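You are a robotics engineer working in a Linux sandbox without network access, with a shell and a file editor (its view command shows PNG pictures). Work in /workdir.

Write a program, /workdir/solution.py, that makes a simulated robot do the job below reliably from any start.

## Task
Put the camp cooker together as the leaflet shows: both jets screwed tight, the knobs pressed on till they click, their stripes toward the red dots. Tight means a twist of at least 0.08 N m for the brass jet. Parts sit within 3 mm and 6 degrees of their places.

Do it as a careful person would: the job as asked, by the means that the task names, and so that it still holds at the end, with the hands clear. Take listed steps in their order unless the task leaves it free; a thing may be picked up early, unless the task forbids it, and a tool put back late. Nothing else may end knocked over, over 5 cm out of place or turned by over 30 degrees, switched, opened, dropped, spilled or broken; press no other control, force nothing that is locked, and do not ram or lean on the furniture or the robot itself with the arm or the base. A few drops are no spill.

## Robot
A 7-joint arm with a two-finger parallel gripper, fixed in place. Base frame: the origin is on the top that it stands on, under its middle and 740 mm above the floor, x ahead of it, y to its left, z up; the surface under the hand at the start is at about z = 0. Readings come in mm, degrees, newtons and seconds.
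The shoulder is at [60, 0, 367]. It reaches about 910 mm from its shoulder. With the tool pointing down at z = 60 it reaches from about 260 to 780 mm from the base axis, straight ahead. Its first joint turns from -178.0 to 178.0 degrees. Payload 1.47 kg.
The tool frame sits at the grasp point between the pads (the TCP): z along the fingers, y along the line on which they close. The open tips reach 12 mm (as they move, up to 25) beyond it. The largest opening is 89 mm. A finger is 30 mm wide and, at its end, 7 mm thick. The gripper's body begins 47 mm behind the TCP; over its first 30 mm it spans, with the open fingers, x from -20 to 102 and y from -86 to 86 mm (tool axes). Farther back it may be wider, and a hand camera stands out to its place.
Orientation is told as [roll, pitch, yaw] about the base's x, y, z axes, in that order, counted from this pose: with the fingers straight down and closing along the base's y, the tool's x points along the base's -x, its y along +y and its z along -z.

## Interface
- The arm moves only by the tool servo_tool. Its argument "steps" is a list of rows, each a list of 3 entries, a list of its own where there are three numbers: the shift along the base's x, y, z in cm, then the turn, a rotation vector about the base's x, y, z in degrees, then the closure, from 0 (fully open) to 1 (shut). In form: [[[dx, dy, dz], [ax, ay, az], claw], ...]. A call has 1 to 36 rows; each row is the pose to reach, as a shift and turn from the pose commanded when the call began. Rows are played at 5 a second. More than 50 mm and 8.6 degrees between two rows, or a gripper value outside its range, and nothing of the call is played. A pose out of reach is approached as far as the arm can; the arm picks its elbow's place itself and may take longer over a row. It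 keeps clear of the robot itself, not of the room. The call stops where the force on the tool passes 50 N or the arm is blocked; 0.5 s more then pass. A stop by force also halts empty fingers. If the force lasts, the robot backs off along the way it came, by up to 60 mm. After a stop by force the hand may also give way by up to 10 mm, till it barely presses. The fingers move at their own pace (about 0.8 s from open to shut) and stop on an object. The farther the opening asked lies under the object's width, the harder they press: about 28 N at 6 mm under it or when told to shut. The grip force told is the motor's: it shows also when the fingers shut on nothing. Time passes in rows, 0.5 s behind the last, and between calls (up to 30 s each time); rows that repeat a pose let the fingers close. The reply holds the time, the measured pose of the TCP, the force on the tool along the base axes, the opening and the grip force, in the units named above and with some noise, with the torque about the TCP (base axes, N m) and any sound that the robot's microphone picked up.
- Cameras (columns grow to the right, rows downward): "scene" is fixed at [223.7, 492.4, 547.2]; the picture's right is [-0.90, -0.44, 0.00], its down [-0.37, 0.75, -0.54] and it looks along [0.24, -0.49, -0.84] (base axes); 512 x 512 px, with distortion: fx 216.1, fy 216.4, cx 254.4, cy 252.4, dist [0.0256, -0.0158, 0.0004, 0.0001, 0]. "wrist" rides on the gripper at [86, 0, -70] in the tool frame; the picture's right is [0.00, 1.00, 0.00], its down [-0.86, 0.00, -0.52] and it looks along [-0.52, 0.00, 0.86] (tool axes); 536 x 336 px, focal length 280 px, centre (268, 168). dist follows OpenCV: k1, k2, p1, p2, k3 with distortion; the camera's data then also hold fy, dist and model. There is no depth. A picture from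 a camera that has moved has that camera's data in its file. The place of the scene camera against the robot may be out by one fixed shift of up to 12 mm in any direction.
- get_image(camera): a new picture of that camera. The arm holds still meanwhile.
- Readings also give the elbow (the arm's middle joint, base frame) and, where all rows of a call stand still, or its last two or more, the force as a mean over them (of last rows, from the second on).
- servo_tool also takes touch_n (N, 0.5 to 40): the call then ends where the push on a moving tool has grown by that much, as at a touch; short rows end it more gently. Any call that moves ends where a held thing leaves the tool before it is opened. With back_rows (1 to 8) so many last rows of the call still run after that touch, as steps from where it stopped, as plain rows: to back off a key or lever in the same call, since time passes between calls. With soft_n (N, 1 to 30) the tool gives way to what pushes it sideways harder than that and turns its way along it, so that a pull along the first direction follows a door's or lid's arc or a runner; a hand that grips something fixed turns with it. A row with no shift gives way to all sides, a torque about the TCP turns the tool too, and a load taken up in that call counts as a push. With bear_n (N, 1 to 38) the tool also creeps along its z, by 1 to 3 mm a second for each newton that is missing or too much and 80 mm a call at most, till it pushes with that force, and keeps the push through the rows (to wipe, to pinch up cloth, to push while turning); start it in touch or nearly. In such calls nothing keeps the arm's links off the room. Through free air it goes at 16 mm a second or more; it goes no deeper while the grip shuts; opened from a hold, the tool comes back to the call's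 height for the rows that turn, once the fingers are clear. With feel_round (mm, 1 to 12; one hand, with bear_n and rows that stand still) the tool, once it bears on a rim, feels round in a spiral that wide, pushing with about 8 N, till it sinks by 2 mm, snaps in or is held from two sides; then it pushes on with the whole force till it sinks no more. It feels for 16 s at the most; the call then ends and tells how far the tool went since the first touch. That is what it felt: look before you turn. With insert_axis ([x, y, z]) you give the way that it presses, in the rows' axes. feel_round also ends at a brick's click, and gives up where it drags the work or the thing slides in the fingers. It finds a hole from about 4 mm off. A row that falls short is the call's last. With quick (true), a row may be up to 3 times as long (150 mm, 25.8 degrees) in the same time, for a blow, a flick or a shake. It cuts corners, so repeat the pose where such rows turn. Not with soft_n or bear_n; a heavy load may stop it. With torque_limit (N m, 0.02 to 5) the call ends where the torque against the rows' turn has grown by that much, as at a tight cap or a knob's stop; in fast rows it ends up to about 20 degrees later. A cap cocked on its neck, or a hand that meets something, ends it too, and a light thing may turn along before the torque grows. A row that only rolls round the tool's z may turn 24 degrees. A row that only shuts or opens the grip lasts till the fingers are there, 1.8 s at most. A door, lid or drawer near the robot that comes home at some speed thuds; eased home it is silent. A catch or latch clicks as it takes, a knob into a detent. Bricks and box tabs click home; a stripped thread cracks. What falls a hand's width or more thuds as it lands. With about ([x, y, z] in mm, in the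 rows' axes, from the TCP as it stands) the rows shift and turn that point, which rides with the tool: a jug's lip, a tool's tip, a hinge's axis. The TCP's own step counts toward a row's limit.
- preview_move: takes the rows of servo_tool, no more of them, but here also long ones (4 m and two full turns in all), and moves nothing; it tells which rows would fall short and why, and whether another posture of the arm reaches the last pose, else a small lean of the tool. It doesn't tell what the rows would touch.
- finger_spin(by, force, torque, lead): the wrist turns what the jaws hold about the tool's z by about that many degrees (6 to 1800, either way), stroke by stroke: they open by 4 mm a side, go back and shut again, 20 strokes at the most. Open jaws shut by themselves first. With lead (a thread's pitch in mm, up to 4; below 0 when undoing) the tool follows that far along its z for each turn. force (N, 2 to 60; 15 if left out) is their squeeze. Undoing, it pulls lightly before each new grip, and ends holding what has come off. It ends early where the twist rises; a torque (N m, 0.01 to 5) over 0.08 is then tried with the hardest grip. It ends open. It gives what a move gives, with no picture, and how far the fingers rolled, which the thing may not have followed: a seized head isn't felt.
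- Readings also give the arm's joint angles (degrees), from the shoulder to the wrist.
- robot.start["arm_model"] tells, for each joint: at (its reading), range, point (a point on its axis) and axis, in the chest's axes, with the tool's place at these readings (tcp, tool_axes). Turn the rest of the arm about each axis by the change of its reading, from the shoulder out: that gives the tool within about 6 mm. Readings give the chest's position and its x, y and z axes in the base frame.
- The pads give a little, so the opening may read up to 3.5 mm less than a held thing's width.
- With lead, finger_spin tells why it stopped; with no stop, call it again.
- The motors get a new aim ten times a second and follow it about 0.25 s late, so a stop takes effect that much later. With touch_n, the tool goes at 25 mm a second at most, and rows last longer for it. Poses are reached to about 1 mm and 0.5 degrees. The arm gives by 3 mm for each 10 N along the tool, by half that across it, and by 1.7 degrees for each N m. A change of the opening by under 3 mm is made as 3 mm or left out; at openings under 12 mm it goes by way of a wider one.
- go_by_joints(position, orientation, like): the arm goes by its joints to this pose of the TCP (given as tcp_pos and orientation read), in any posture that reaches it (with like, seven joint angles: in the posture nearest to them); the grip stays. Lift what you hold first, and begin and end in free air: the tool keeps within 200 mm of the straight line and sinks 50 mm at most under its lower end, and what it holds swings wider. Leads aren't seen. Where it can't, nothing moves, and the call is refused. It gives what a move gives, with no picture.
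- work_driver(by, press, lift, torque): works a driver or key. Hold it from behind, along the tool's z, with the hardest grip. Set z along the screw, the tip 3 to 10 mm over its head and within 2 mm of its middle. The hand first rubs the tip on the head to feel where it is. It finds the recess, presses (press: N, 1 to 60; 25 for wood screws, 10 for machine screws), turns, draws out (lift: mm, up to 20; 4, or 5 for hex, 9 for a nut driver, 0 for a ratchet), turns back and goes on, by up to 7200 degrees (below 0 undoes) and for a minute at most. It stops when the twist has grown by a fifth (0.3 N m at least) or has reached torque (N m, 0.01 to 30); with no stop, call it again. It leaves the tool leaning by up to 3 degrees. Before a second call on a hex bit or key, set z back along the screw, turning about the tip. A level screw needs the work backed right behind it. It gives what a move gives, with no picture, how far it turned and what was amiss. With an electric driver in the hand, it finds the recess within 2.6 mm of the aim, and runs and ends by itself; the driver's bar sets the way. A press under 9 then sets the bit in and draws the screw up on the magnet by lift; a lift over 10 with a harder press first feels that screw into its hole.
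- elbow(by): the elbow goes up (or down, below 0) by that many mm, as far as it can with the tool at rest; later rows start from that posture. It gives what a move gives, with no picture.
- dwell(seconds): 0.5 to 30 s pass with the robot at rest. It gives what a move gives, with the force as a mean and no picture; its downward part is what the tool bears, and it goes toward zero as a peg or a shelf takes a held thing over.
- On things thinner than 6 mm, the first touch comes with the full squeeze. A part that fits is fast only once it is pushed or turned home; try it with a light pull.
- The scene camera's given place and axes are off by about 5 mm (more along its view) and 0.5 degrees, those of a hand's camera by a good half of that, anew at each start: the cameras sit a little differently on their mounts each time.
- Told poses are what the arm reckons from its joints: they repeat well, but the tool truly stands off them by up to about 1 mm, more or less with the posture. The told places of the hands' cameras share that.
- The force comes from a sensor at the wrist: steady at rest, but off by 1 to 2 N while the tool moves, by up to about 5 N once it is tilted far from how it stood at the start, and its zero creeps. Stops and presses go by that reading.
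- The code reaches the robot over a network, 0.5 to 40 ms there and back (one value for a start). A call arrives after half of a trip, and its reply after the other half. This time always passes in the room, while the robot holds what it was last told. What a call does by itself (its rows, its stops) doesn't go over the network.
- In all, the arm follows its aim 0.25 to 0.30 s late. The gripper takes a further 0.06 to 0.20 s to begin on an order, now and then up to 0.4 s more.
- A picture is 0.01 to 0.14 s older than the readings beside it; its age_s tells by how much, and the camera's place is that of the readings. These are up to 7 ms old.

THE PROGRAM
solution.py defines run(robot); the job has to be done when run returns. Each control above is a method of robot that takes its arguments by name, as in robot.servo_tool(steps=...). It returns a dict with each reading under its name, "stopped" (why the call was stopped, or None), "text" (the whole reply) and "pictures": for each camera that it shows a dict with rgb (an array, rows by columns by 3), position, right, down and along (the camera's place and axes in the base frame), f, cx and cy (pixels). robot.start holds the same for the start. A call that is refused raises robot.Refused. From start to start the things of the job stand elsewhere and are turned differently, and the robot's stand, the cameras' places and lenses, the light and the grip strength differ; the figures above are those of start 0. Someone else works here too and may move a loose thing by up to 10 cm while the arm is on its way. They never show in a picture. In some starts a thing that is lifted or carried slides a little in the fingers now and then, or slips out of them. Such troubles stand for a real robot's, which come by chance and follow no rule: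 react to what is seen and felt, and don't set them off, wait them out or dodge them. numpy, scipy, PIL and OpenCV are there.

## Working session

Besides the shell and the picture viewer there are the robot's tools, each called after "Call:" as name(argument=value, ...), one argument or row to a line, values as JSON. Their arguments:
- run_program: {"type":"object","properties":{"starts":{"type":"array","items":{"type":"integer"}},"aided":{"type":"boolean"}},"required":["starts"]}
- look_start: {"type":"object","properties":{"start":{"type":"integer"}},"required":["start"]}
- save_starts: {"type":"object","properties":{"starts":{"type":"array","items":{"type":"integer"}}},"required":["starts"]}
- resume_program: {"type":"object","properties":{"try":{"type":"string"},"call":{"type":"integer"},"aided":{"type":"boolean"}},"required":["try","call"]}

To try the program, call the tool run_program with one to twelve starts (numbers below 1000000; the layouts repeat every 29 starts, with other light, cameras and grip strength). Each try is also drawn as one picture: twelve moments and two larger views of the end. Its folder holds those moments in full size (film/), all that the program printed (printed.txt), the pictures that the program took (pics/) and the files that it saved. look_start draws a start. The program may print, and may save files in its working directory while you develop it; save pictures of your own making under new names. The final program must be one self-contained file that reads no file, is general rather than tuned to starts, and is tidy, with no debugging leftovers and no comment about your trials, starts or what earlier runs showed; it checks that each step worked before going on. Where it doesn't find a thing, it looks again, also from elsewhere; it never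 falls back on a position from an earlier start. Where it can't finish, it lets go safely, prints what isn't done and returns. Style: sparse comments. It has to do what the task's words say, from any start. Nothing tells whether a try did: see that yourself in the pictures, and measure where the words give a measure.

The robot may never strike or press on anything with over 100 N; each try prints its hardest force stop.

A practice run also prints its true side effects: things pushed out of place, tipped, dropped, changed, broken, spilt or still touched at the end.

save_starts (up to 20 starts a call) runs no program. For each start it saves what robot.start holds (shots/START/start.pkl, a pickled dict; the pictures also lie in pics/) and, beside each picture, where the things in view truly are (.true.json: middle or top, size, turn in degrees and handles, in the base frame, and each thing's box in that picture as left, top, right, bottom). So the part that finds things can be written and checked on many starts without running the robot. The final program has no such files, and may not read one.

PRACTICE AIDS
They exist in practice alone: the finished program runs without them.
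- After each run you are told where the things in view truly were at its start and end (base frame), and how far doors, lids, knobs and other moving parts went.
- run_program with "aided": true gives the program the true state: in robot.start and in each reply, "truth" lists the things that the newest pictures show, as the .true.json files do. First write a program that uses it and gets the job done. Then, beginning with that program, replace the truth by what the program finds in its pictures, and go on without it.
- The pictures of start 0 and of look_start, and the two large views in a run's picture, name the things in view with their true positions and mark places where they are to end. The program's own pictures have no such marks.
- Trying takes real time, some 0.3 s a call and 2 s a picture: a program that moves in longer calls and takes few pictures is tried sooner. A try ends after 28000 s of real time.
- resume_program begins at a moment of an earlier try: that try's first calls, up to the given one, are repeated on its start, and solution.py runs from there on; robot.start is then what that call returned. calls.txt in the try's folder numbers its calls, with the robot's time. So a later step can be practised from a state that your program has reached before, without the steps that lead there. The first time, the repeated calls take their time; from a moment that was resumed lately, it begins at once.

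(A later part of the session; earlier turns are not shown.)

```bash
cd /workdir && sed -n 172,228p src/h_job.py; cat src/g_room.py
```

```text
        plan = min(plans, key=lambda plan: plan.cost)
        if plan.hold is None:
            raise Lost(f'there is no clear way to move the {kind.name}')
        return plan

    def approach(self, kind, seat):
        """Stands over a part of the kind, and returns a plan that fits where the part is seen now."""
        for _ in range(4):
            plan = self.choose(kind, seat)
            self.arm.claw = 1 - (plan.hold.width + kind.slack) / 89
            pose = grasp_pose(plan.hold, plan.part.frame, plan.take, plan.lean)
            self.travel(side_look(plan.part.frame) if kind is SHIELD else raised(pose, 65))
            part = Part(kind, self.find_again(plan.part, self.look()))
            self.loose = [part if other is plan.part else other for other in self.loose]
            change = plan.part.frame.inverse() * part.frame
            if np.linalg.norm(change.p) < 8 and abs(change.yaw) < 10:
                return plan._replace(part=part)
        raise Trouble(f'the {kind.name} is seen in a different place each time')

    def take(self, plan):
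        kind, pose = plan.part.kind, grasp_pose(plan.hold, plan.part.frame, plan.take, plan.lean)
        if kind is SHIELD:
            self.travel(raised(pose, 70))
        self.arm.line(raised(pose, kind.height - plan.hold.tips + 8))
        self.grip(plan)

    def shut(self, kind, frame, width, tolerance=2.5):
        """Shuts the fingers on a part at the frame."""
        arm = self.arm
        arm.jaws(80 * (width > 80))
        arm.play([arm.pose])
        if abs(arm.width - width) > tolerance:
            raise Trouble(f'the {kind.name} was not gripped')
        self.load = Load(kind, arm.tool.inverse() * frame, arm.width, arm.pose)

    def grip(self, plan):
        """Goes down over the part, grips it, sees how it sits in the fingers and lifts it."""
        arm, (kind, before) = self.arm, plan.part
        pose = grasp_pose(plan.hold, before, plan.take, plan.lean)
        self.loose, self.astray, self.fresh = [part for part in self.loose if part is not plan.part], before.p, False
        if arm.touch(pose, 3):
            raise Lost(f'something is in the way of the {kind.name}')
        self.shut(kind, before, plan.hold.width)
        view = self.look()
        after, share = fit(kind.shape, before, [view], (1, 1, 0, 0, 0, 2 * bool(kind.symmetry)), (6, 4, 3, 2, 1.5))
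        first, second, meant = view.tool.local(before.p), view.tool.local(after.p), tool_at(pose).inverse() * before
        x, _, z = first if share < 0.6 else second if abs(second[0] - first[0]) > 1.5 else (first + second) / 2
        self.load = self.load._replace(held=arm.tool.inverse() * view.tool * Frame(np.array([x, meant.p[1], z]), meant.R))
        away = max(0, 8 - gap(np.array(STAND_BLOCKS, float), before.place(kind.points)))
        arm.line(raised(shifted(pose, away * unit(polar(pose.p)[1])), 26 if kind is SHIELD else 5), 8)

    def let_go(self):
        """Opens a little and draws back upward; returns the frame at which the part was left."""
        arm, load = self.arm, self.load
        frame, self.load = arm.tool * load.held, None
        self.astray = frame.place(BODIES[load.kind].middle)
        arm.jaws(load.width + load.kind.slack)


# ---------------------------------------------------------------- keeping clear
# A block stands on the table and is a row of: x, y, yaw, half length, half width, corner radius, top.

STAND_BLOCKS = [(-30, 41.5, 0, 167, 171.5, 0, 100), (60, 0, 0, 0, 0, 65, 420)]
CASE_BLOCKS = ([(6, 0, 0, 178, 105, 0, DECK)] + [(x, y, yaw, 74, 6, 0, SLOT_TOP) for x, y, yaw in SLOTS]
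               + [(x, y, 0, 0, 0, radius, top) for x in SIDES
                  for y, radius, top in ((BURNER_Y, 14.5, 69), (BURNER_Y, 2.5, 77), (SPINDLE_Y, 3, 67))]
               + [(x + dx, BURNER_Y + dy, 0, 0, 0, 7, 63) for x in SIDES for dx, dy in CORNERS])
LEAFLET_BLOCKS = [(0, (193 + y) / 2, 0, 212, (193 - y) / 2, 0, min(268, 2 * y + 30)) for y in range(0, 135, 15)]
RACK_BLOCKS = [(0, 0, 0, 58, 22, 0, 21)]
DETOUR = 6.0


def blocks_at(rows, frame):
    rows = np.array(rows, float)
    rows[:, [0, 1, 6]] = upright(*frame.p, frame.yaw).place(rows[:, [0, 1, 6]])
    rows[:, 2] += frame.yaw
    return rows


def distances(blocks, points):
    """How far each point is beside each block near by, and how far above its top."""
    middle = points[:, :2].mean(0)
    span = np.linalg.norm(points[:, :2] - middle, axis=1).max() + 40
    near = np.linalg.norm(blocks[:, :2] - middle, axis=1) < span + np.hypot(blocks[:, 3], blocks[:, 4]) + blocks[:, 5]
    x, y, yaw, length, width, radius, top = blocks[near & (blocks[:, 6] + 70 > points[:, 2].min())].T
    dx, dy, cos, sin = points[:, :1] - x, points[:, 1:2] - y, np.cos(np.radians(yaw)), np.sin(np.radians(yaw))
    u, v = np.abs(dx * cos + dy * sin) - length, np.abs(dy * cos - dx * sin) - width
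    return np.hypot(np.maximum(u, 0), np.maximum(v, 0)) + np.minimum(np.maximum(u, v), 0) - radius, points[:, 2:] - top


def gap(blocks, points):
    """The least distance of the points from the blocks; heights are better known, so they count threefold."""
    beside, above = distances(blocks, points)
    return np.maximum(beside, 3 * above).min(initial=40)


def hand_points(opening):
    """The hand's undersides, from the fingertips up to the wrist, in the tool's frame."""
    inner, tip = opening / 2, finger_reach(opening)
    faces = ((-15, 15, inner, inner + 7, tip, 5), (-15, 15, inner + 7, inner + 15, tip - 17, 8),
             (-15, 15, inner + 15, inner + 26, tip - 45, 10), (-22, 22, 0, inner + 42, -44, 15),
             (22, 103, 0, 13, -63, 7), (-40, 40, 0, 75, -75, 20), (-55, 55, 0, 75, -130, 28), (-70, 70, 0, 70, -200, 35))
    return np.array([(x, side * y, z) for x0, x1, y0, y1, z, step in faces for side in (-1, 1)
                     for x in np.linspace(x0, x1, int((x1 - x0) / step) + 2) for y in np.linspace(y0, y1, int((y1 - y0) / step) + 2)])


def grasp_pose(hold, frame, spin, lean):
    """The tool's pose for a hold on a part at the frame, with the hold turned by spin about the part's axis."""
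    heading = frame.yaw + spin + hold.heading
    R, tip = axes(heading, lean), finger_reach(hold.width)
    p = (frame * upright(0, 0, 0, spin)).place([hold.x, hold.y, 0]) - R @ [hold.shift * np.clip(lean / 15, -1, 1), 0, tip - 6]
    p[2] = frame.p[2] + hold.tips - (R @ [15 * np.sign(lean), 0, tip])[2]
    return Pose(p, heading, lean)


def side_look(shield):
    """A pose from which both ends of a shield and one of its faces show."""
    bearing = polar(shield.p)[1]
    heading = bearing + wrap(shield.yaw + 90 - bearing, 180)
    return Pose(shield.p + 160 * UP - 45 * unit(heading), heading, 0.0)


def best_spin(kind, hold, frame, lean, blocks, lift):
    """The cheapest way round to take or leave a part at the frame, as (cost, spin)."""
    hand, best = hand_points(hold.width + kind.slack), (np.inf, 0)
    for spin in range(0, 360, kind.symmetry or 10):
        pose = grasp_pose(hold, frame, spin, lean)
        tight = max(strain(pose), strain(raised(pose, lift)))
        cost = (twist(pose) / 90) ** 2 + tight
        if abs(twist(pose)) < 155 and tight < 25 and cost < best[0]:
            room = gap(blocks, tool_at(pose).place(hand))
            if room > 1:
                best = min(best, (cost + max(0, 12 - room) ** 2 / 5, spin))
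    return best


Plan = namedtuple('Plan', 'cost part seat hold lean take leave')


def plan_move(part, seat, blocks, holds, leans):
    """The cheapest hold, lean and turns that bring the part to the seat."""
    best = Plan(np.inf, part, seat, None, 0, 0, 0)
    for lean in leans:
        for hold in holds:
            cost = abs(lean) / 3 + (lean / 12) ** 2
            if cost < best.cost:
                taking, take = best_spin(part.kind, hold, part.frame, lean, blocks, 10)
                leaving, leave = best_spin(part.kind, hold, seat, lean, blocks, part.kind.entry + 5)
                if cost + taking + leaving < best.cost:
                    best = Plan(cost + taking + leaving, part, seat, hold, lean, take, leave)
    return best


def plan_seating(part, seat, blocks):
    return plan_move(part, seat, blocks, part.kind.holds, part.kind.leans)


def free_spots(table, blocks):
    """Spots among the known places on the table, the roomiest and handiest first, as (cost, spot)."""
    hull = cv2.convexHull(np.array(table, np.float32)[:, :2].copy())
    spots = [from_polar(radius, bearing, 0) for radius in range(300, 640, 30) for bearing in range(-88, 89, 4)]
    patch = np.vstack([circle(radius, 0, 16)[:, :3] for radius in (0, 25, 50)])
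    return sorted(((40 - gap(blocks, patch + spot) + abs(polar(spot)[0] - 380) / 20, spot) for spot in spots
                   if cv2.pointPolygonTest(hull, spot[:2].tolist(), False) > 0), key=lambda s: s[0])


def plan_detour(part, seat, blocks, table):
    """Sets the part down on a free spot, turned so that it can be seated from there."""
    best = Plan(np.inf, part, seat, None, 0, 0, 0)
    for _, spot in free_spots(table, blocks)[:3]:
        for yaw in (90, -90):
            rest = upright(*spot, polar(spot)[1] + yaw)
            if gap(blocks, rest.place(part.kind.points)) > 15:
                plan = plan_move(part, rest, blocks, part.kind.holds + part.kind.spare_holds, LEANS)
                cost = plan.cost + plan_seating(Part(part.kind, rest), seat, blocks).cost + DETOUR
                if cost < best.cost:
                    best = plan._replace(cost=cost)
    return best


def rise(pose, z):
    """Poses that go up to the height z, or as straight up as the arm can."""
    top = raised(pose, max(z - pose.p[2], 0))
    return [eased(q) for q in straight(pose, top, 20) + [top]]


# A gait: the length of a row, the clearance over things and over the table, and how widely and keenly things are avoided.
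Gait = namedtuple('Gait', 'step over floor berth care')
EMPTY, LADEN = Gait(45, 35, 75, 90, 0.1), Gait(22, 12, 38, 12, 1.0)


def clear_height(pose, points, blocks, gait):
    """The least height at which the points are clear of the table and of all blocks near by."""
    for limit in (-np.inf, 0):
        placed = tool_at(eased(pose)).place(points)
        beside, above = distances(blocks, placed)
        need = gait.over - above[beside < 0.6 * gait.step]
        pose = raised(pose, need.max(initial=max(gait.floor - placed[:, 2].min(), limit)))
    return pose.p[2]


def track(a, b, blocks, margin, care):
    """A smooth curve over the table from a to b; the more care, the farther it goes round things."""
    xs, ys = np.arange(40, 760, 10), np.arange(-720, 720, 10)
    cells = np.array([(x, y, 0) for x in xs for y in ys], float)
    beside, above = distances(blocks, cells)
    height, radius = (-above * (beside < margin)).max(1), polar(cells.T)[0]
    toll = 1 + care * (2 * (height > 0) + np.minimum(height, 150) / 25) + np.maximum(270 - radius, 0) / 10 + np.maximum(radius - 500, 0) / 30
    toll[np.abs(cells[:, 1]) > 690] = 1e6
    steps = [(i, j) for i in range(-2, 3) for j in range(-2, 3) if np.gcd(i, j) == 1]
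    graph = diags([toll * np.hypot(i, j) for i, j in steps], [i * len(ys) + j for i, j in steps], (len(cells), len(cells)))
    first, last = (np.linalg.norm(cells[:, :2] - p[:2], axis=1).argmin() for p in (a, b))
    _, onward = dijkstra(graph, indices=last, return_predecessors=True)
    curve = [a[:2]]
    while first != last:
        first = onward[first]
        curve.append(cells[first, :2])
    return np.vstack([a[:2], gaussian_filter1d(np.array(curve[:-1] + [b[:2]]), 1.5, axis=0, mode='nearest')[1:-1], b[:2]])


def route(start, goal, centre, points, blocks, gait):
    """Poses that take the hand's points from start to goal, following the height of what lies under the centre's track."""
    a, b = (tool_at(q).place(centre) for q in (start, goal))
    curve = track(a, b, blocks, gait.berth, gait.care)
    along = np.cumsum([0, *np.linalg.norm(np.diff(curve, axis=0), axis=1) + 1e-6])
    first, last = (np.array([twist(q) + polar(q.p)[1] - polar(p)[1], q.lean, q.roll]) for q, p in ((start, a), (goal, b)))
    times = np.linspace(0, 1, int(max(1.2 * along[-1] / gait.step, np.linalg.norm(last - first) / 7)) + 2)
    poses = []
    for t in times:
        p = np.array([*(np.interp(t * along[-1], along, c) for c in curve.T), gait.floor])
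        angles = first + t * (last - first) + [polar(p)[1], 0, 0]
        poses.append(Pose(p - axes(*angles) @ centre, *angles))
    heights = np.array([clear_height(q, points, blocks, gait) for q in poses])
    heights[[0, -1]] = np.maximum(heights[[0, -1]], [start.p[2], goal.p[2]])
    apart = np.abs(np.subtract.outer(*[np.arange(len(times))] * 2))
    heights = (heights - 0.9 * gait.step * np.maximum(apart - 1, 0)).max(1)
    way = [eased(raised(q, z - q.p[2])) for q, z in zip(poses, heights)]
    return rise(start, heights[0]) + way[1:] + rise(goal, heights[-1])[::-1] + [goal, goal]
```

```bash
cd /workdir && cat src/d_case.py src/e_parts.py; cat dbg.py drill2.py resume.sh build.sh
```

```text
DECK, BURNER_Y, SPINDLE_Y, DOT_Y = 55.3, 9.1, -85.0, -62.0
SIDES = (-80.0, 80.0)
SLOTS = ((-159.9, 5.1, 90.0), (-75.9, 91.0, 0.0), (75.9, 91.0, 0.0), (159.9, 5.1, 90.0))
SLOT_TOP, RACK_FLOOR = 73.1, 6.0
CORNERS = ((41, 41), (-41, 41), (-41, -41), (41, -41))


def case_edges():
    rows = [stroke((-160, -104.4, DECK), (160, -104.4, DECK), (0, -1, 0), 24, -1)]
    for x in SIDES:
        rows += [circle(2.9, DECK, 12, 1, (x, DOT_Y)), circle(8, DECK, 16, 1, (x, SPINDLE_Y)),
                 polygon([(x - 30.6, -90.75), (x - 21.2, -90.75), (x - 25.9, -76)], DECK, [3, 4, 4], 1),
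                 polygon([(x + 23.3, -89.8), (x + 28.5, -89.8), (x + 25.9, -81.5)], DECK, [2, 3, 3], 1)]
        rows += [circle(5.1, 63.1, 10, 1, (x + dx, BURNER_Y + dy)) for dx, dy in CORNERS]
    for x, y, yaw in SLOTS:
        rows.append(moved(rectangle(0, 0, 71, 2.9, SLOT_TOP, [16, 2], 1), upright(x, y, 0, yaw)))
    return np.vstack(rows)


CASE_EDGES = case_edges()


def case_shape(eye):
    return CASE_EDGES


def marks(view):
    """The red and the blue spots of a picture, as places on the deck."""
    red, green, blue = view.rgb.transpose(2, 0, 1)
    spots = []
    for tint in ((red - np.maximum(green, blue)) / (red + 20), (blue - red) / (blue + 20)):
        _, _, stats, centres = cv2.connectedComponentsWithStats(((tint > 0.27) * view.free).astype(np.uint8))
        places = view.on_plane(centres[1:], DECK)
        area = stats[1:, 4] * (np.linalg.norm(places - view.camera.p, axis=1) / view.f) ** 2
        spots.append(places[(stats[1:, 4] >= 3) & (area > 5) & (area < 160)])
    return spots


def find_case(views):
    """Tries every red dot with a blue flame mark at the right distance; the best fit and its agreement."""
    best = None, 0.0
    flame = np.array([-25.9, -85.8 - DOT_Y, 0])
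    for view in views:
        dots, flames = marks(view)
        for dot in dots[:40]:
            for way in flames - dot:
                if abs(np.linalg.norm(way) - np.linalg.norm(flame)) > 3.5:
                    continue
                yaw = np.degrees(np.arctan2(way[1], way[0]) - np.arctan2(flame[1], flame[0]))
                for x in SIDES:
                    guess = upright(*(dot - turn('z', yaw) @ [x, DOT_Y, 0])[:2], 0, yaw)
                    frame, _ = fit(case_shape, guess, [view], (10, 10, 4, 0.3, 0.3, 5), (10, 8, 6, 4, 3, 2, 1.5))
                    merit = (np.abs(match(view, case_shape, frame, 1.5)[1]) < 0.9).sum() / len(CASE_EDGES)
                    if merit > best[1]:
                        best = frame, merit
    return best


def jet_shape(eye):
    return outline(eye, [(7.8, 0.3), (7.8, 10.7), (6.4, 11.9)], 32, 0)


def dish_shape(eye):
    return np.vstack([circle(45.15, 14, 48), circle(42.6, 14, 48), circle(15.7, 2, 32)])


def ring_shape(radius):
    return lambda eye: np.vstack([circle(radius, 34, 48), circle(16.2, 34, 28)])


def cap_shape(radius):
    return lambda eye: outline(eye, [(radius, 7), (radius, 13)], 48, 1)


def knob_shape(eye):
    """The stripe points along x."""
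    base = outline(eye, [(14.7, 0.3), (14.7, 10.4)], 32, 1)
    fin = rectangle(0, 0, 14.3, 3.7, 25, [10, 4], 1)
    sight = base[:, :3] - eye
    behind_fin = [np.all(np.abs(eye[:2] + sight[:, :2] * ((z - eye[2]) / sight[:, 2:])) < [15, 4.5], axis=1) for z in range(11, 26, 2)]
    sight = fin[:, :3] - eye
    clear = np.linalg.norm(eye[:2] + sight[:, :2] * ((10.4 - eye[2]) / sight[:, 2:]), axis=1) > 15.5
    far = (sight * fin[:, 3:6]).sum(1) > 0
    return np.vstack([base[~np.any(behind_fin, axis=0)], fin[clear & far], rectangle(7.5, 0, 6.05, 2.05, 25, [7, 2], -1)])


def support_shape(eye):
    rows = []
    for (x, y), (x2, y2) in zip(CORNERS, CORNERS[1:] + CORNERS[:1]):
        rows += [bar(eye, (x / 10, y / 10, 61.5), (x, y, 61.5), 2.35, 10, 7), rod(eye, (x, y, 28), (x2, y2, 28), 1.8, 7)]
        if np.hypot(x - eye[0], y - eye[1]) > 0.25 * eye[2]:
            rows.append(rod(eye, (x, y, -3), (x, y, 50), 2.75, 7))
    return np.vstack(rows)


def bead_ends(eye):
    return np.vstack([stroke((end, y - 0.7, z), (end, y + 0.7, z), (np.sign(end), 0, 0), 6, 0)
                      for end in (-70, 70) for z in [82 + (-2.4 if (eye[0] - end) * end > 0 else 2.4)] for y in (-1.8, 1.8)])


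def shield_shape(eye):
    """The bead along the top and, from the side, the upright edges."""
    rows = [rod(eye, (-70, 0, 82), (70, 0, 82), 3, 24, 0), bead_ends(eye)]
    if abs(eye[1]) > 15:
        rows += [stroke((end, 0, 25), (end, 0, 78), (np.sign(end), 0, 0), 14, 0) for end in (-70, 70)]
    return np.vstack(rows)


def spokes(inside, outside, count=12):
    return [(inside * unit(a), outside * unit(a)) for a in np.arange(count) * 360 / count]


def flanks(a, b, width, count):
    side = np.cross(np.subtract(b, a), UP)
    side *= width / np.linalg.norm(side)
    return [(p, p + s * side) for p in np.linspace(a, b, count) for s in (-1, 1)]


# A sketch finds a thing from above: at a height, a tint is stronger at the first point of each pair.
Sketch = namedtuple('Sketch', 'tint contrast height pairs yaws')
# A hold: the fingertips' place on the part (lowest corner's height), the tool's heading there, the part's
# width there, and how far the fingers shift along the part when the tool leans.
Hold = namedtuple('Hold', 'x y tips heading width shift')
LEANS = sorted(range(-30, 31, 3), key=abs)


class Kind:
    """symmetry is the least turn that leaves the part the same; entry is how far it goes down into its seat."""

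    def __init__(self, name, shape, half, height, symmetry, entry, holds, sketch):
        self.name, self.shape, self.half, self.height = name, shape, half, height
        self.symmetry, self.entry, self.holds, self.sketch = symmetry, entry, holds, sketch
        self.spare_holds, self.slack, self.leans = [], 18.0, LEANS
        if len(half) == 1:
            self.blocks, rim = [(0, 0, 0, 0, 0, half[0], height)], circle(half[0], 0, 16)
        else:
            self.blocks, rim = [(0, 0, 0, *half, 0, height)], rectangle(0, 0, *half, 0, [12, 8], 0)
        self.points = np.vstack([rim[:, :3], rim[::2, :3] / 2, rim[:, :3] + height * UP])


def ring(name, radius):
    return Kind(name, ring_shape(radius + 0.05), (radius,), 34, 0, 12.5, [Hold(0, 0, 19, 0, 2 * radius, 0)],
                Sketch('pale', 0.1, 34, spokes(radius - 3, radius + 4) + spokes(19, 12, 8), [0]))


def cap(name, radius):
    return Kind(name, cap_shape(radius - 0.1), (radius,), 15, 0, 7, [Hold(0, 0, 3.5, 0, 2 * radius, 6)],
                Sketch('dark', 0.5, 11, spokes(radius - 3, radius + 4), [0]))


JET = Kind('brass jet', jet_shape, (8,), 13, 0, 8, [Hold(0, 0, 2.5, 0, 16, 8)], Sketch('yellow', 0.4, 7, spokes(3, 14, 8), [0]))
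JET.leans = [0]
DISH = Kind('drip dish', dish_shape, (45,), 14, 0, 14, [Hold(0, y, 4.5, 0, 5, 0) for y in (42.5, -42.5)],
            Sketch('pale', 0.1, 4, spokes(21, 10) + spokes(36, 54), [0]))
RINGS = ring('large burner ring', 27), ring('small burner ring', 22)
CAPS = cap('large burner cap', 29), cap('small burner cap', 24)
SUPPORT = Kind('pan support', support_shape, (45, 45), 62, 90, 8, [Hold(0, 0, 48, 0, 37, 0)],
               Sketch('dark', 0.4, 58, [pair for x, y in CORNERS for pair in flanks((x / 3, y / 3, 0), (x * 0.8, y * 0.8, 0), 9, 3)],
                      range(0, 90, 5)))
SUPPORT.blocks = [(0, 0, 45, 58, 0, 3, 62), (0, 0, -45, 58, 0, 3, 62), (0, 0, 0, 41, 41, 3, 31)]
KNOB = Kind('gas knob', knob_shape, (15,), 25, 360, 9, [Hold(0, 0, 11.3, heading, 10, 8) for heading in (0, 180)],
            Sketch('dark', 0.5, 9, spokes(10, 22), [0]))
KNOB.spare_holds = [Hold(0, 0, 2.5, heading, 29.4, 8) for heading in range(0, 360, 30)]
SHIELD = Kind('wind shield', shield_shape, (70, 3), 85, 180, 18, [Hold(0, 0, 34, 0, 2, 0)],
              Sketch('green', 0.1, 88, flanks((-64, 0, 0), (64, 0, 0), 8, 8) + spokes(66, 78, 2) * 2, range(0, 180, 3)))
SHIELD.slack, SHIELD.leans = 13.0, LEANS[:11]
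LEAFLET = Sketch('pale', 0.08, 2, [(p + [0, 6, 0], p - [0, 6, 0]) for p in np.linspace((-200, 0, 0), (200, 0, 0), 14)]
                 + [(np.array([s * 200, 8, 0]), np.array([s * 222, 8, 0])) for s in (-1, 1)] * 2, np.arange(-130, -49, 1.5))


# ======== development log (not part of the final file)
np.set_printoptions(precision=1, suppress=True, linewidth=200)
import pickle as _pk, traceback as _tb, time as _time
_J = {}
_L = []
def _log(*a): _L.append(' '.join(map(str, ('[%d #%d %.0fs]' % (_J.get('n', 0), _J.get('pic', 0), _J.get('t', 0)), *a))))
def _wrap(cls, name, after=None, before=None):
    f = getattr(cls, name) if isinstance(cls, type) else cls[name]
    def g(*a, **k):
        if before: before(*a, **k)
        r = f(*a, **k)
        if after: after(r, *a, **k)
        return r
    setattr(cls, name, g) if isinstance(cls, type) else cls.__setitem__(name, g)
class _R:
    Refused = None
    def __init__(s, r): s.r = r; s.start = r.start; s.Refused = r.Refused
    def __getattr__(s, name):
        def call(**k):
            _J['n'] = _J.get('n', 0) + 1
            o = getattr(s.r, name)(**k); _J['t'] = o.get('t', _J.get('t', 0))
            if name == 'get_image': _J['pic'] = _J.get('pic', 0) + 1
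            if 'truth' in o: _J['truth'] = o['truth']
            if 'joint angles' in o: _J['last'] = o
            st = o.get('stopped')
            so = [l for l in o['text'].split('\n') if l.startswith('stops so far')]
            if so and so != _J.get('so'): _J['so'] = so; _log('STOP FORCE', so[0][13:], name, (st or '')[:70], o['tcp_pos'], o['joint angles'], o['wrist_force'])
            if name == 'finger_spin': _log('spin', o['tcp_pos'], st and st[:60], o.get('fingers rolled'), o.get('strokes'), o['wrist_torque'], o['width'])
            elif (st and 'changed by as much' not in st and 'sank' not in st) or 'out of reach' in o['text']: _log('STOP', name, st, o['tcp_pos'], o['wrist_force'], o['joint angles'], o['text'][-150:].replace('\n', '|') if not st else '')
            if 'heard' in o: _log('heard', o['heard'], o['wrist_force'])
            return o
        return call
def _fit_log(r, shape, frame, views, spread, *a, **k):
    if _J.get('fit'):
        d = frame.inverse() * r[0]; ax = views[0].tool.R
        _log('   ', _J['fit'], (r[0].p - frame.p) @ ax, Rotation.from_matrix(r[0].R @ frame.R.T).as_rotvec(degrees=True) @ ax, '%.2f' % r[1])
_wrap(globals(), 'fit', _fit_log)
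def _tag(name):
    f = getattr(Job, name)
    def g(*a, **k):
        old = _J.get('fit'); _J['fit'] = name
        try: return f(*a, **k)
        finally: _J['fit'] = old
    setattr(Job, name, g)
for _n in ('find_again', 'grip', 'check_load', 'check_case', 'lean_on_wall'): _tag(_n)
def _mute(name):
    f = globals()[name]
    def g(*a, **k):
        old = _J.get('fit'); _J['fit'] = None
        try: return f(*a, **k)
        finally: _J['fit'] = old
    globals()[name] = g
_mute('find_stray'); _mute('find_parts'); _mute('find_case')
def _plan_log(p, job, kind, seat):
    a, b = grasp_pose(p.hold, p.part.frame, p.take, p.lean), grasp_pose(p.hold, p.seat, p.leave, p.lean)
    _log(kind.name.upper(), p.part.frame.p[:2], 'cost %.0f lean %d' % (p.cost, p.lean), 'detour' * (p.seat is not seat), *['r%d b%d t%d' % (*polar(q.p), twist(q)) for q in (a, b)])
_wrap(Job, 'choose', _plan_log)
def _touch_log(r, arm, goal, *a, **k):
    if r: _log('    touch', arm.tool.p - goal.p, arm.force, 'w', arm.width)
_wrap(Arm, 'touch', _touch_log)
_wrap(Job, 'thread', lambda r, job, pose: _log('    felt', (job.arm.tool.p - pose.p) @ turn('z', pose.heading)))
_wrap(Job, 'take', lambda r, job, plan: _log('    width', job.arm.width))
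_wrap(Job, 'survey', lambda r, job: _log('SURVEY', len(job.loose), 'of', len(job.todo), job.case.p, '%.1f' % job.case.yaw, job.mount, job.leaflet and job.leaflet.p))
_wrap(Job, '__init__', lambda r, job, robot: _J.update(job=job))
def _trouble(s, *a): Exception.__init__(s, *a); _log('TROUBLE', *a)
Trouble.__init__ = _trouble
_KINDS = {k.name: k for k in (JET, DISH, *RINGS, *CAPS, SUPPORT, KNOB, SHIELD)}
_SNAP = {}
def _f(f): return f and (f.p.tolist(), f.R.tolist())
def _F(f): return f and Frame(np.array(f[0]), np.array(f[1]))
def _snap(job, *a):
    _SNAP[_J.get('n', 0)] = dict(mount=job.mount.tolist(), case=_f(job.case), leaflet=_f(job.leaflet), loose=[(p.kind.name, _f(p.frame)) for p in job.loose],
        table=[p.tolist() for p in job.table], rack=[_f(f) for f in job.rack], done=len(job.done), claw=job.arm.claw)
_wrap(Job, 'advance', before=lambda job: job.case and job.astray is None and _snap(job))
_ls = Job.looks_seated
def _ls2(kind, place, view):
    _J['fit'] = 'looks_seated'; r = _ls(kind, place, view); _J['fit'] = None; return r
Job.looks_seated = staticmethod(_ls2)
def _near(kind, p):
    T = sorted([t for t in _J.get('truth', []) if t['name'] == kind.name], key=lambda t: np.linalg.norm(np.array(t['centre']) - p))
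    return [(np.array(t['centre']), t['tilt']) for t in T[:1]]
_wrap(Job, 'seek', lambda r, job, kind, *a: _log('SEEK', kind.name, '%.2f' % r[0], *([r[1].place(BODIES[kind].middle), 'tilt %.0f' % r[1].tilt, _near(kind, r[1].p)] if r[1] else [])))
_wrap(globals(), 'plan_regrip', lambda r, *a: _log('REGRIP cost %.0f' % r.cost, *([r.pose.p, 'tw %.0f' % twist(r.pose), r.pose.lean, '->', r.lean, '%.0f' % r.twist] if r.pose else [])))
_wrap(globals(), 'plan_rest', lambda r, *a: _log('  rest', r and (r.p, round(twist(r)))))
_wrap(Job, 'drag', before=lambda *a: _log('DRAG'))
_wrap(Job, 'take_by_edges', before=lambda job, f, pose, side: _log('EDGES', side, '%.0f' % twist(pose)))
_wrap(Job, 'lean_on_wall', lambda r, job: _log('LEANS', job.case.local(r.p), '%.0f' % r.tilt, _near(SHIELD, r.p), r.place(42.5 * UP)))
def _restore(d):
    survey = Job.survey
    def first(job):
        Job.survey = survey; job.lost = False
        job.mount, job.case, job.leaflet = np.r_[d['mount'], 0, 0, 0][:9], _F(d['case']), _F(d['leaflet'])
        job.loose = [Part(_KINDS[n], _F(f)) for n, f in d['loose']]; job.table = [np.array(p) for p in d['table']] + list(job.leaflet.place([(-200, 60, 0), (200, 60, 0)])); job.rack = [_F(f) for f in d['rack']]
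        job.done, job.todo, job.arm.claw = list(STEPS[:d['done']]), list(STEPS[d['done']:]), d['claw']
    Job.survey = first
_run = run
def run(robot):
    t0 = _time.process_time()
    try: _run(_R(robot))
    except Exception: print(_tb.format_exc()[-600:])
    __import__('json').dump(_SNAP, open('snap.json', 'w'))
    open('log.txt', 'w').write('\n'.join(_L))
    print('\n'.join([l[:110] for l in _L if any(w in l for w in ('TROUBLE', 'FORCE', 'SURVEY', 'detour', 'SEEK', 'REGRIP', 'DRAG', 'EDGES', 'LEANS'))][:_J.get('lines', 18)]))
    print('END', _J['t'], 'todo', [k.name for k, _ in _J['job'].todo])
    _log('END cpu %.0f' % (_time.process_time() - t0))
# drill: the first carry of each listed step is dropped somewhere on its way by opening the fingers
import random as _rd
_DROP = {}
_travel = Job.travel
def _drop(job, goal):
    k = len(job.done)
    if not job.load or k not in _DROP or goal.p[2] < 70: return _travel(job, goal)
    rng = _rd.Random(int(job.case.p[0]) + k); lo, hi = _DROP.pop(k)
    arm, glide = job.arm, job.arm.glide
    def part_way(way, step):
        n = max(2, int(len(way) * rng.uniform(lo, hi))); glide(way[:max(n - 3, 1)], step)
        rows = [r for a, b in zip([arm.pose] + way[max(n - 3, 1):n + 1], way[max(n - 3, 1):n + 1]) for r in straight(a, b, step)][:6] or [arm.pose]
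        claw = max(1 - (arm.width + (30 if job.load.kind is SHIELD else 12)) / 89, 0)
        steps = [[((tool_at(q).p - arm.aim.p) / 10).tolist(), Rotation.from_matrix(tool_at(q).R @ arm.aim.R.T).as_rotvec(degrees=True).tolist(),
                  1.0 if i < len(rows) - 3 else claw] for i, q in enumerate(rows)]
        arm.read(arm.robot.servo_tool(steps=steps)); arm.aim = arm.tool; arm.play([arm.pose] * 3); job.load = job.load._replace(width=200)
        raise Trouble('drill drop %s %.2f at %s' % (job.load.kind.name, n / len(way), arm.tool.place(job.load.held.p)))
    arm.glide = part_way
    try: _travel(job, goal)
    finally: del arm.glide
Job.travel = _drop
_adv = Job.advance
def _capped(job):
    _J['tries'] = _J.get('tries', 0) + 1 if _J.get('left') == len(job.todo) else 0; _J['left'] = len(job.todo)
    if _J['tries'] > 6 or len(job.done) >= _J.get('until', 99): job.todo.clear(); return
    _adv(job)
Job.advance = _capped
#!/bin/bash
# resume.sh RUN DONE [extra.py]: builds solution.py that goes on from the step DONE of RUN; prints the call number
python3 - "$1" "$2" <<'P'
import json,sys
S=json.load(open(f'/workdir/runs/{sys.argv[1]}/snap.json')); n=min(int(k) for k,v in S.items() if v['done']==int(sys.argv[2]))
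open('/tmp/r.py','w').write(open('/workdir/dbg.py').read()+'\n_restore(%r)\n_J["n"]=%d\n'%(S[str(n)],n)); print('call',n)
P
[ -n "$3" ] && cat "$3" >> /tmp/r.py
/workdir/build.sh /tmp/r.py
#!/bin/bash
# usage: build.sh [extra.py]  -> solution.py
cd /workdir; cat src/[a-z]_*.py $1 > solution.py; python3 -c "import solution"
```

```bash
cd /workdir && ls runs | tail -8; cat runs/043*/log.txt | cut -c1-260 | head -60; sed -n 1,60p src/f_stray.py
```

```text
037_start5
038_start3
039_start3
040_start3
041_start1
041_start8
042_start1
043_start1
[442 #0 0s] WIND SHIELD [243.4 368.2] cost 9 lean 0  r411 b63 t22 r408 b32 t-48
[443 #0 898s] STOP FORCE  1, the hardest at 63 N servo_tool  [265.4, 205.9, 143.6] [18.0, -10.6, 28.1, 162.6, 16.0, 30.3, 37.7] [-0.4, 0.0, 0.6]
[449 #1 905s]     find_again [ 2.1  0.2 -0. ] [0.  0.  0.1] 0.85
[455 #2 917s]     grip [-1. -0. -0.] [-0.   0.   0.1] 0.94
[456 #2 919s]     width 1.9
[459 #2 924s] TROUBLE drill drop wind shield 0.55 at [346.6 277.  102.8]
[487 #10 984s] SEEK wind shield 2.07 [194.  245.1   2.1] tilt 88 [(array([194., 246.,   2.]), 89)]
[487 #10 984s] EDGES 1 101
[493 #10 1006s]     touch [ 0.5 -0.3  4.6] [-0.4 -0.2  1.4] w 88.8
[506 #10 1034s]     touch [-1.5 -5.5 -0. ] [-1.  -1.3  0.5] w 84.8
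[525 #14 1064s]     lean_on_wall [2.1 1.  1.2] [ 0.1 -0.6 -0.1] 0.64
[525 #14 1064s] LEANS [184.7 -39.1  -0.8] 17 [(array([ 284., -121.,   30.]), 46)] [267.5 -88.8  40. ]
[533 #14 1083s] STOP FORCE  2, the hardest at 86 N servo_tool stopped in row 8: the force on the tool passed its limit at 86 N (the  [263.6, -100.4, 90.5] [-12.9, -6.1, -17.0, 176.9, -8.8, 9.2, -4.5] [-0.5, 0.5, 0.7]
[533 #14 1083s] STOP servo_tool stopped in row 8: the force on the tool passed its limit at 86 N (the readings are from after the stop); the commanded pose is now the measured one [263.6, -100.4, 90.5] [-0.5, 0.5, 0.7] [-12.9, -6.1, -17.0, 176.9, -8.8, 9.2, -4
[533 #14 1083s]     touch [-0.4  0.   6.1] [-0.5  0.5  0.7] w 13.5
[534 #14 1084s] STOP FORCE  3, the hardest at 86 N servo_tool stopped in row 1: the force on the tool passed its limit at 50 N (the  [263.7, -100.8, 90.3] [-12.8, -6.0, -17.1, 176.9, -8.6, 9.0, -4.7] [-0.7, -0.1, 1.2]
[534 #14 1084s] STOP servo_tool stopped in row 1: the force on the tool passed its limit at 50 N (the readings are from after the stop); the commanded pose is now the measured one [263.7, -100.8, 90.3] [-0.7, -0.1, 1.2] [-12.8, -6.0, -17.1, 176.9, -8.6, 9.0, -
[535 #14 1085s] TROUBLE the wind shield was not gripped
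[554 #18 1113s] SEEK wind shield 2.06 [ 283.6 -121.    30.5] tilt 46 [(array([ 284., -121.,   30.]), 46)]
[554 #18 1113s] DRAG
[558 #18 1129s]     touch [ 0.3 -0.4 23.7] [-0.2 -0.5  1.3] w 0.0
[577 #22 1162s] SEEK wind shield 1.71 [ 283.1 -119.1   27.4] tilt 49 [(array([ 284., -121.,   30.]), 46)]
[577 #22 1162s] DRAG
[582 #22 1182s]     touch [ 0.2 -0.2 28.8] [-0.4 -0.6  1.2] w 0.0
[601 #26 1214s] SEEK wind shield 1.72 [ 282.9 -121.7   29.6] tilt 43 [(array([ 284., -121.,   30.]), 46)]
[601 #26 1214s] DRAG
[606 #26 1236s]     touch [ 0.2  0.1 15.9] [-0.2 -0.6  1.4] w 0.0
[625 #30 1269s] SEEK wind shield 1.98 [ 283.1 -120.6   29.5] tilt 46 [(array([ 284., -121.,   30.]), 46)]
[625 #30 1269s] DRAG
[630 #30 1290s]     touch [ 0.3 -0.5 25.2] [-0.4 -0.5  1.1] w 0.0
[649 #34 1324s] SEEK wind shield 1.65 [ 282.6 -121.5   29.3] tilt 43 [(array([ 284., -121.,   30.]), 46)]
[649 #34 1324s] DRAG
[654 #34 1346s] STOP FORCE  4, the hardest at 86 N servo_tool stopped in row 15: the force on the tool passed its limit at 50 N (the [289.6, -96.1, 89.7] [-15.1, -2.3, -8.1, 173.0, -1.0, 9.1, 0.5] [-0.7, -2.4, 1.3]
[654 #34 1346s] STOP servo_tool stopped in row 15: the force on the tool passed its limit at 50 N (the readings are from after the stop); the commanded pose is now the measured one [289.6, -96.1, 89.7] [-0.7, -2.4, 1.3] [-15.1, -2.3, -8.1, 173.0, -1.0, 9.1, 0.
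[654 #34 1346s]     touch [-0.4 -0.7 16.5] [-0.7 -2.4  1.3] w 0.0
[655 #34 1347s] STOP FORCE  5, the hardest at 86 N servo_tool stopped in row 4: the force on the tool passed its limit at 55 N (the  [289.4, -100.7, 89.5] [-15.4, -2.1, -8.7, 172.7, -0.7, 9.3, -0.7] [-0.6, -0.3, 1.6]
[655 #34 1347s] STOP servo_tool stopped in row 4: the force on the tool passed its limit at 55 N (the readings are from after the stop); the commanded pose is now the measured one [289.4, -100.7, 89.5] [-0.6, -0.3, 1.6] [-15.4, -2.1, -8.7, 172.7, -0.7, 9.3, -0


# ---------------------------------------------------------------- finding a part that fell

def no_marks(eye):
    return np.zeros((0, 10))


def underside(radius, polarity):
    return lambda eye: circle(radius, 0, 16, polarity) if eye[2] < -0.3 * np.linalg.norm(eye) else no_marks(eye)


def ring_marks(eye):
    return circle(16.2, 34 * (eye[2] > 0), 24) if abs(eye[2]) > 0.3 * np.linalg.norm(eye) else no_marks(eye)


def knob_marks(eye):
    return rectangle(7.5, 0, 6.05, 2.05, 25, [7, 2], -1) if eye[2] > 0.3 * np.linalg.norm(eye) else underside(3.3, 1)(eye)


class Body:
    """A part in any position: its convex pieces, the marks within its outline, and the tilts and spins that it may lie at."""

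    def __init__(self, kind, pieces, marks, tilts, spins=(0,), outline=None):
        self.corners, self.marks, self.outline = np.vstack(pieces), marks, outline or solid(pieces)
        self.middle, self.size = kind.height / 2 * UP, np.ptp(self.corners, axis=0).max()
        self.kind, self.tilts, self.spins = kind, tilts, spins

    def shape(self, eye):
        return np.vstack([self.outline(eye), self.marks(eye)])

    def lowest(self, frame):
        return frame.place(self.corners)[:, 2].min()

    def lies(self, tilt, step):
        """Frames at the tilt, with the part's middle over the origin and its lowest corner level with it."""
        yaws, spins = (np.arange(0, 360, step), self.spins) if tilt % 180 else (np.arange(0, self.kind.symmetry or 1, step), [0])
        turns = [turn('ZYZ', [yaw, tilt, spin]) for yaw in yaws for spin in spins]
        return [Frame(-R @ self.middle * [1, 1, 0] - (self.corners @ R[2]).min() * UP, R) for R in turns]


BODIES = {body.kind: body for body in (
    Body(JET, [drum((7.8, 0), (7.8, 10.7), (6.4, 11.9), (3, 13))], underside(2.7, 1), (0, 45, 90, 180)),
    Body(DISH, [drum((40, 0), (45.1, 14))], lambda eye: dish_shape(eye)[48:], (0, 15, 30)),
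    *(Body(kind, [drum((19.5, 0), (19.5, 19)), drum((kind.half[0], 19), (kind.half[0], 34))], ring_marks, (0, 25, 80, 180))
      for kind in RINGS),
    *(Body(kind, [drum((15.3, 0), (15.3, 7)), drum((kind.half[0], 7), (kind.half[0], 13), (12, 15))], underside(15.3, 0),
           (0, 25, 160, 180)) for kind in CAPS),
    Body(SUPPORT, [box(44, 44, 0, 62)], no_marks, (0,), outline=support_shape),
    Body(KNOB, [drum((14.7, 0), (14.7, 10.4)), box(14.3, 3.7, 10.4, 25)], knob_marks, (0, 45, 90, 125, 180), (0, 90)),
    Body(SHIELD, [np.vstack([box(70, 1, 0, 85), box(70, 3, 81, 83)])], lambda eye: rod(eye, (-70, 0, 82), (70, 0, 82), 3, 16, 0),
         (2, 20, 45, 68, 88), (90,)))}


def contrast(kind, frame, views, shifts, reach):
    """How well the part's outline parts its tint from the ground, for each shift of the frame."""
    total, count = np.zeros(len(shifts)), np.zeros(len(shifts))
    for view, layers in views:
        near = np.flatnonzero(view.sees(frame.p + shifts))
        if len(near):
```

```bash
cd /workdir && ls runs/043*/ runs/043*/film runs/043*/pics | head -80; tail -60 runs/043*/calls.txt | cut -c1-200 | head -5; cat show.py; cat xflat.py | head -80
```

```text
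runs/043_start1/:
calls.txt
film
film.png
log.txt
pics
printed.txt
snap.json
solution.py

runs/043_start1/film:
00_734s.png
01_773s.png
02_816s.png
03_860s.png
04_905s.png
05_963s.png
06_1071s.png
07_1129s.png
08_1188s.png
09_1255s.png
10_1322s.png
11_1352s.png

runs/043_start1/pics:
494_wrist.json
494_wrist.png
500_wrist.json
500_wrist.png
508_wrist.json
508_wrist.png
512_wrist.json
512_wrist.png
514_wrist.json
514_wrist.png
516_wrist.json
516_wrist.png
521_wrist.json
521_wrist.png
525_wrist.json
525_wrist.png
529_wrist.json
529_wrist.png
533_wrist.json
533_wrist.png
560_wrist.json
560_wrist.png
564_wrist.json
564_wrist.png
568_wrist.json
568_wrist.png
572_wrist.json
572_wrist.png
590_wrist.json
590_wrist.png
594_wrist.json
594_wrist.png
598_wrist.json
598_wrist.png
602_wrist.json
602_wrist.png
614_wrist.json
614_wrist.png
618_wrist.json
618_wrist.png
622_wrist.json
622_wrist.png
626_wrist.json
626_wrist.png
639_wrist.json
639_wrist.png
643_wrist.json
643_wrist.png
647_wrist.json
647_wrist.png
651_wrist.json
651_wrist.png
663_wrist.json
663_wrist.png
668_wrist.json
600 1214.0 s servo_tool
601 1214.0 s get_image
602 1229.0 s servo_tool
603 1229.9 s servo_tool
604 1231.0 s go_by_joints
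# show.py cols scale RUN:call[,call..] ...  -> v/a.png (the picture taken at or just before each call)
import dev,glob,cv2,sys,os,numpy as np
ims=[]; cols,k=int(sys.argv[1]),float(sys.argv[2])
for a in sys.argv[3:]:
    r,cs=a.split(':'); fs=sorted(glob.glob(f'runs/{r}/pics/*wrist.png'),key=lambda f:int(os.path.basename(f).split('_')[0]))
    for c in cs.split(','):
        f=fs[int(c)] if c[0]=='-' else fs[int(c[1:])] if c[0]=='#' else None
        im=cv2.imread(f); im=(255*(im/255)**.75).astype(np.uint8); im=cv2.resize(im,None,fx=k,fy=k,interpolation=cv2.INTER_CUBIC); cv2.putText(im,r+' '+os.path.basename(f)[:4],(4,14),0,.45,(0,0,255),1); ims.append(im)
dev.sheet(ims,cols)
def _sh(job, tag):
    job.look(); T = [t for t in _J['truth'] if t['name'] == 'wind shield']; T = sorted(T, key=lambda t: np.linalg.norm(t['centre'] - job.arm.tool.p))[:1]
    print(tag, 'tcp', job.arm.tool.p, 'w', job.arm.width, 'F', job.arm.force, job.arm.joints, [(t['centre'], t['yaw'], t['tilt']) for t in T]); return T
def _run(robot):
    job = Job(robot); job.survey(); arm = job.arm
    job.loose = [Part(SHIELD, upright(371, 508, 6, -90))]; job.done.append(STEPS[13])
    arm.follow(rise(arm.pose, 200)); arm.jaws(89)
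    c, yaw = np.array([254., 440, 0]), 92.0; left = unit(yaw + 90)
    job.travel(Pose(c + 120 * UP, yaw, 0))
    pose = Pose(c + 12 * UP, yaw, 0)
    low = pose._replace(p=pose.p + 2.8 * UP + 4 * left, roll=-2.0)
    arm.line(raised(low, 12)); print('touch', arm.touch(low, 1.5, 3))
    arm.line(low._replace(p=low.p - 7 * left), 2); _sh(job, 'swept')
    pose = pose._replace(p=pose.p - 2 * left + 1.5 * left)
    arm.line(raised(pose, 4), 2); arm.touch(raised(pose, -4), 1, 3); _sh(job, 'down')
    arm.line(raised(arm.pose, 0.8)); arm.jaws(80); arm.play([arm.pose]); _sh(job, 'shut')
    arm.line(raised(arm.pose, 10), 3); _sh(job, 'up')
    pts = np.vstack([hand_points(85), [(x, y, 14) for x in (-70, -35, 0, 35, 70) for y in (-42, 0, 42)]])
    case = job.case; theta = 58; heading = case.yaw + 90
    R = axes(heading, 0, theta); foot = case.place([172 + 28, -40, 11])
    goal = Pose(foot - R @ [0, 42.5, 12.5], heading, 0, theta); print(R[:, 2], goal)
    out = goal._replace(p=goal.p + 25 * UP + 20 * case.R[:, 0])
    flat = Pose(out.p * [1, 1, 0] + 60 * case.R[:, 0] + 100 * UP, heading, 0)
    arm.glide(route(arm.pose, flat, np.zeros(3), pts, job.blocks(), LADEN._replace(berth=80)), 22); _sh(job, 'there')
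    arm.line(out); _sh(job, 'rolled')
    arm.line(goal._replace(p=goal.p + 8 * case.R[:, 0]), 5); print('touch', arm.touch(goal._replace(p=goal.p - 8 * case.R[:, 0]), 1, 2.5)); _sh(job, 'at wall')
    arm.jaws(89); _sh(job, 'open'); p = arm.pose; arm.line(p._replace(p=p.p - 25 * R[:, 2]), 4); _sh(job, 'back')
    arm.line(Pose(arm.pose.p + 110 * UP, heading, 0)); _sh(job, 'over'); job.look_at(foot)
```

```bash
cd /workdir && grep -nE "^(533|556|557|558|559|560|564|568|572|580|581|590) " runs/043_start1/calls.txt; python3 show.py 2 1.2 043_start1:#10,#11,#12,#13; cat runs/040_start3/printed.txt | cut -c1-220
```

```text
533:533 1082.9 s servo_tool
556:556 1125.1 s go_by_joints
557:557 1125.8 s servo_tool
558:558 1128.6 s servo_tool
559:559 1133.4 s servo_tool
560:560 1134.9 s servo_tool
564:564 1143.0 s servo_tool
568:568 1149.5 s servo_tool
572:572 1154.2 s servo_tool
580:580 1178.8 s go_by_joints
581:581 1179.6 s servo_tool
590:590 1200.8 s servo_tool
touch False
swept tcp [256.9 439.8  15. ] w 88.3 F [-0.5 -0.5  0.2] [ 62.1  38.8   3.1 123.4 -12.7  17.3 -15.4] [([256.0, 440.0, 2.0], -88.0, 89)]
down tcp [254.9 440.5  11.9] w 88.8 F [-0.4 -0.6  1. ] [ 59.3  39.5   5.6 122.7 -11.3  18.1 -17.5] [([256.0, 440.0, 2.0], -88.0, 89)]
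shut tcp [254.8 440.4  13.8] w 84.8 F [-0.6  0.3  2.5] [ 59.3  39.2   5.6 122.7 -11.3  18.5 -17.5] [([256.0, 440.0, 2.0], -88.0, 89)]
up tcp [254.8 439.9  22.5] w 84.8 F [-0.3 -0.3 -1. ] [ 58.9  37.7   6.1 123.4 -11.1  19.3 -17.7] [([255.0, 440.0, 11.0], -88.0, 89)]
[ 0.1  0.8 -0.5] Pose(p=array([317.2, -30.2,  53.8]), heading=np.float64(-6.8296528291397465), lean=0, roll=58)
there tcp [ 308.3 -109.9  100.1] w 84.8 F [-0.3  0.1 -0.9] [-21.2  -2.3  -2.8 168.6  -0.6  14.  -16.6] [([308.0, -110.0, 89.0], 173.0, 89)]
rolled tcp [315.1 -49.9  79.4] w 84.8 F [-0.2 -0.7 -0.7] [-34.5  28.5  -8.9 142.8  52.4  66.7 -84.6] [([316.0, -40.0, 73.0], 173.0, 31)]
touch True
at wall tcp [316.8 -37.4  53.7] w 84.8 F [-0.3 -1.2 -0.5] [-34.1  33.3  -6.8 142.   56.   63.7 -87.6] [([317.0, -28.0, 48.0], 173.0, 31)]
open tcp [316.8 -37.4  53.5] w 88.8 F [-0.5 -0.8 -0.5] [-34.1  33.4  -6.8 142.   56.1  63.7 -87.6] [([317.0, -27.0, 45.0], 173.0, 35)]
back tcp [314.2 -58.1  67.3] w 88.8 F [-0.4 -0.3  0. ] [-35.4  31.5  -9.  140.8  52.2  66.5 -85.8] [([318.0, -23.0, 40.0], 175.0, 23)]
over tcp [314.2 -58.3 177.1] w 88.8 F [-0.3 -0.1 -0.3] [-24.3 -26.5  13.8 169.3  10.1  36.9 -13.4] [([367.0, -4.0, 97.0], 173.0, 5)]
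[466 #0 1087s] STOP FORCE  2, the hardest at 61 N servo_tool  [412.3, 491.3, 200.0] [41.9, 34.3, 15.3, 92.0, -10.3, 55.2, -30.3] [
END 1156.7 todo ['wind shield', 'wind shield', 'wind shield']
```

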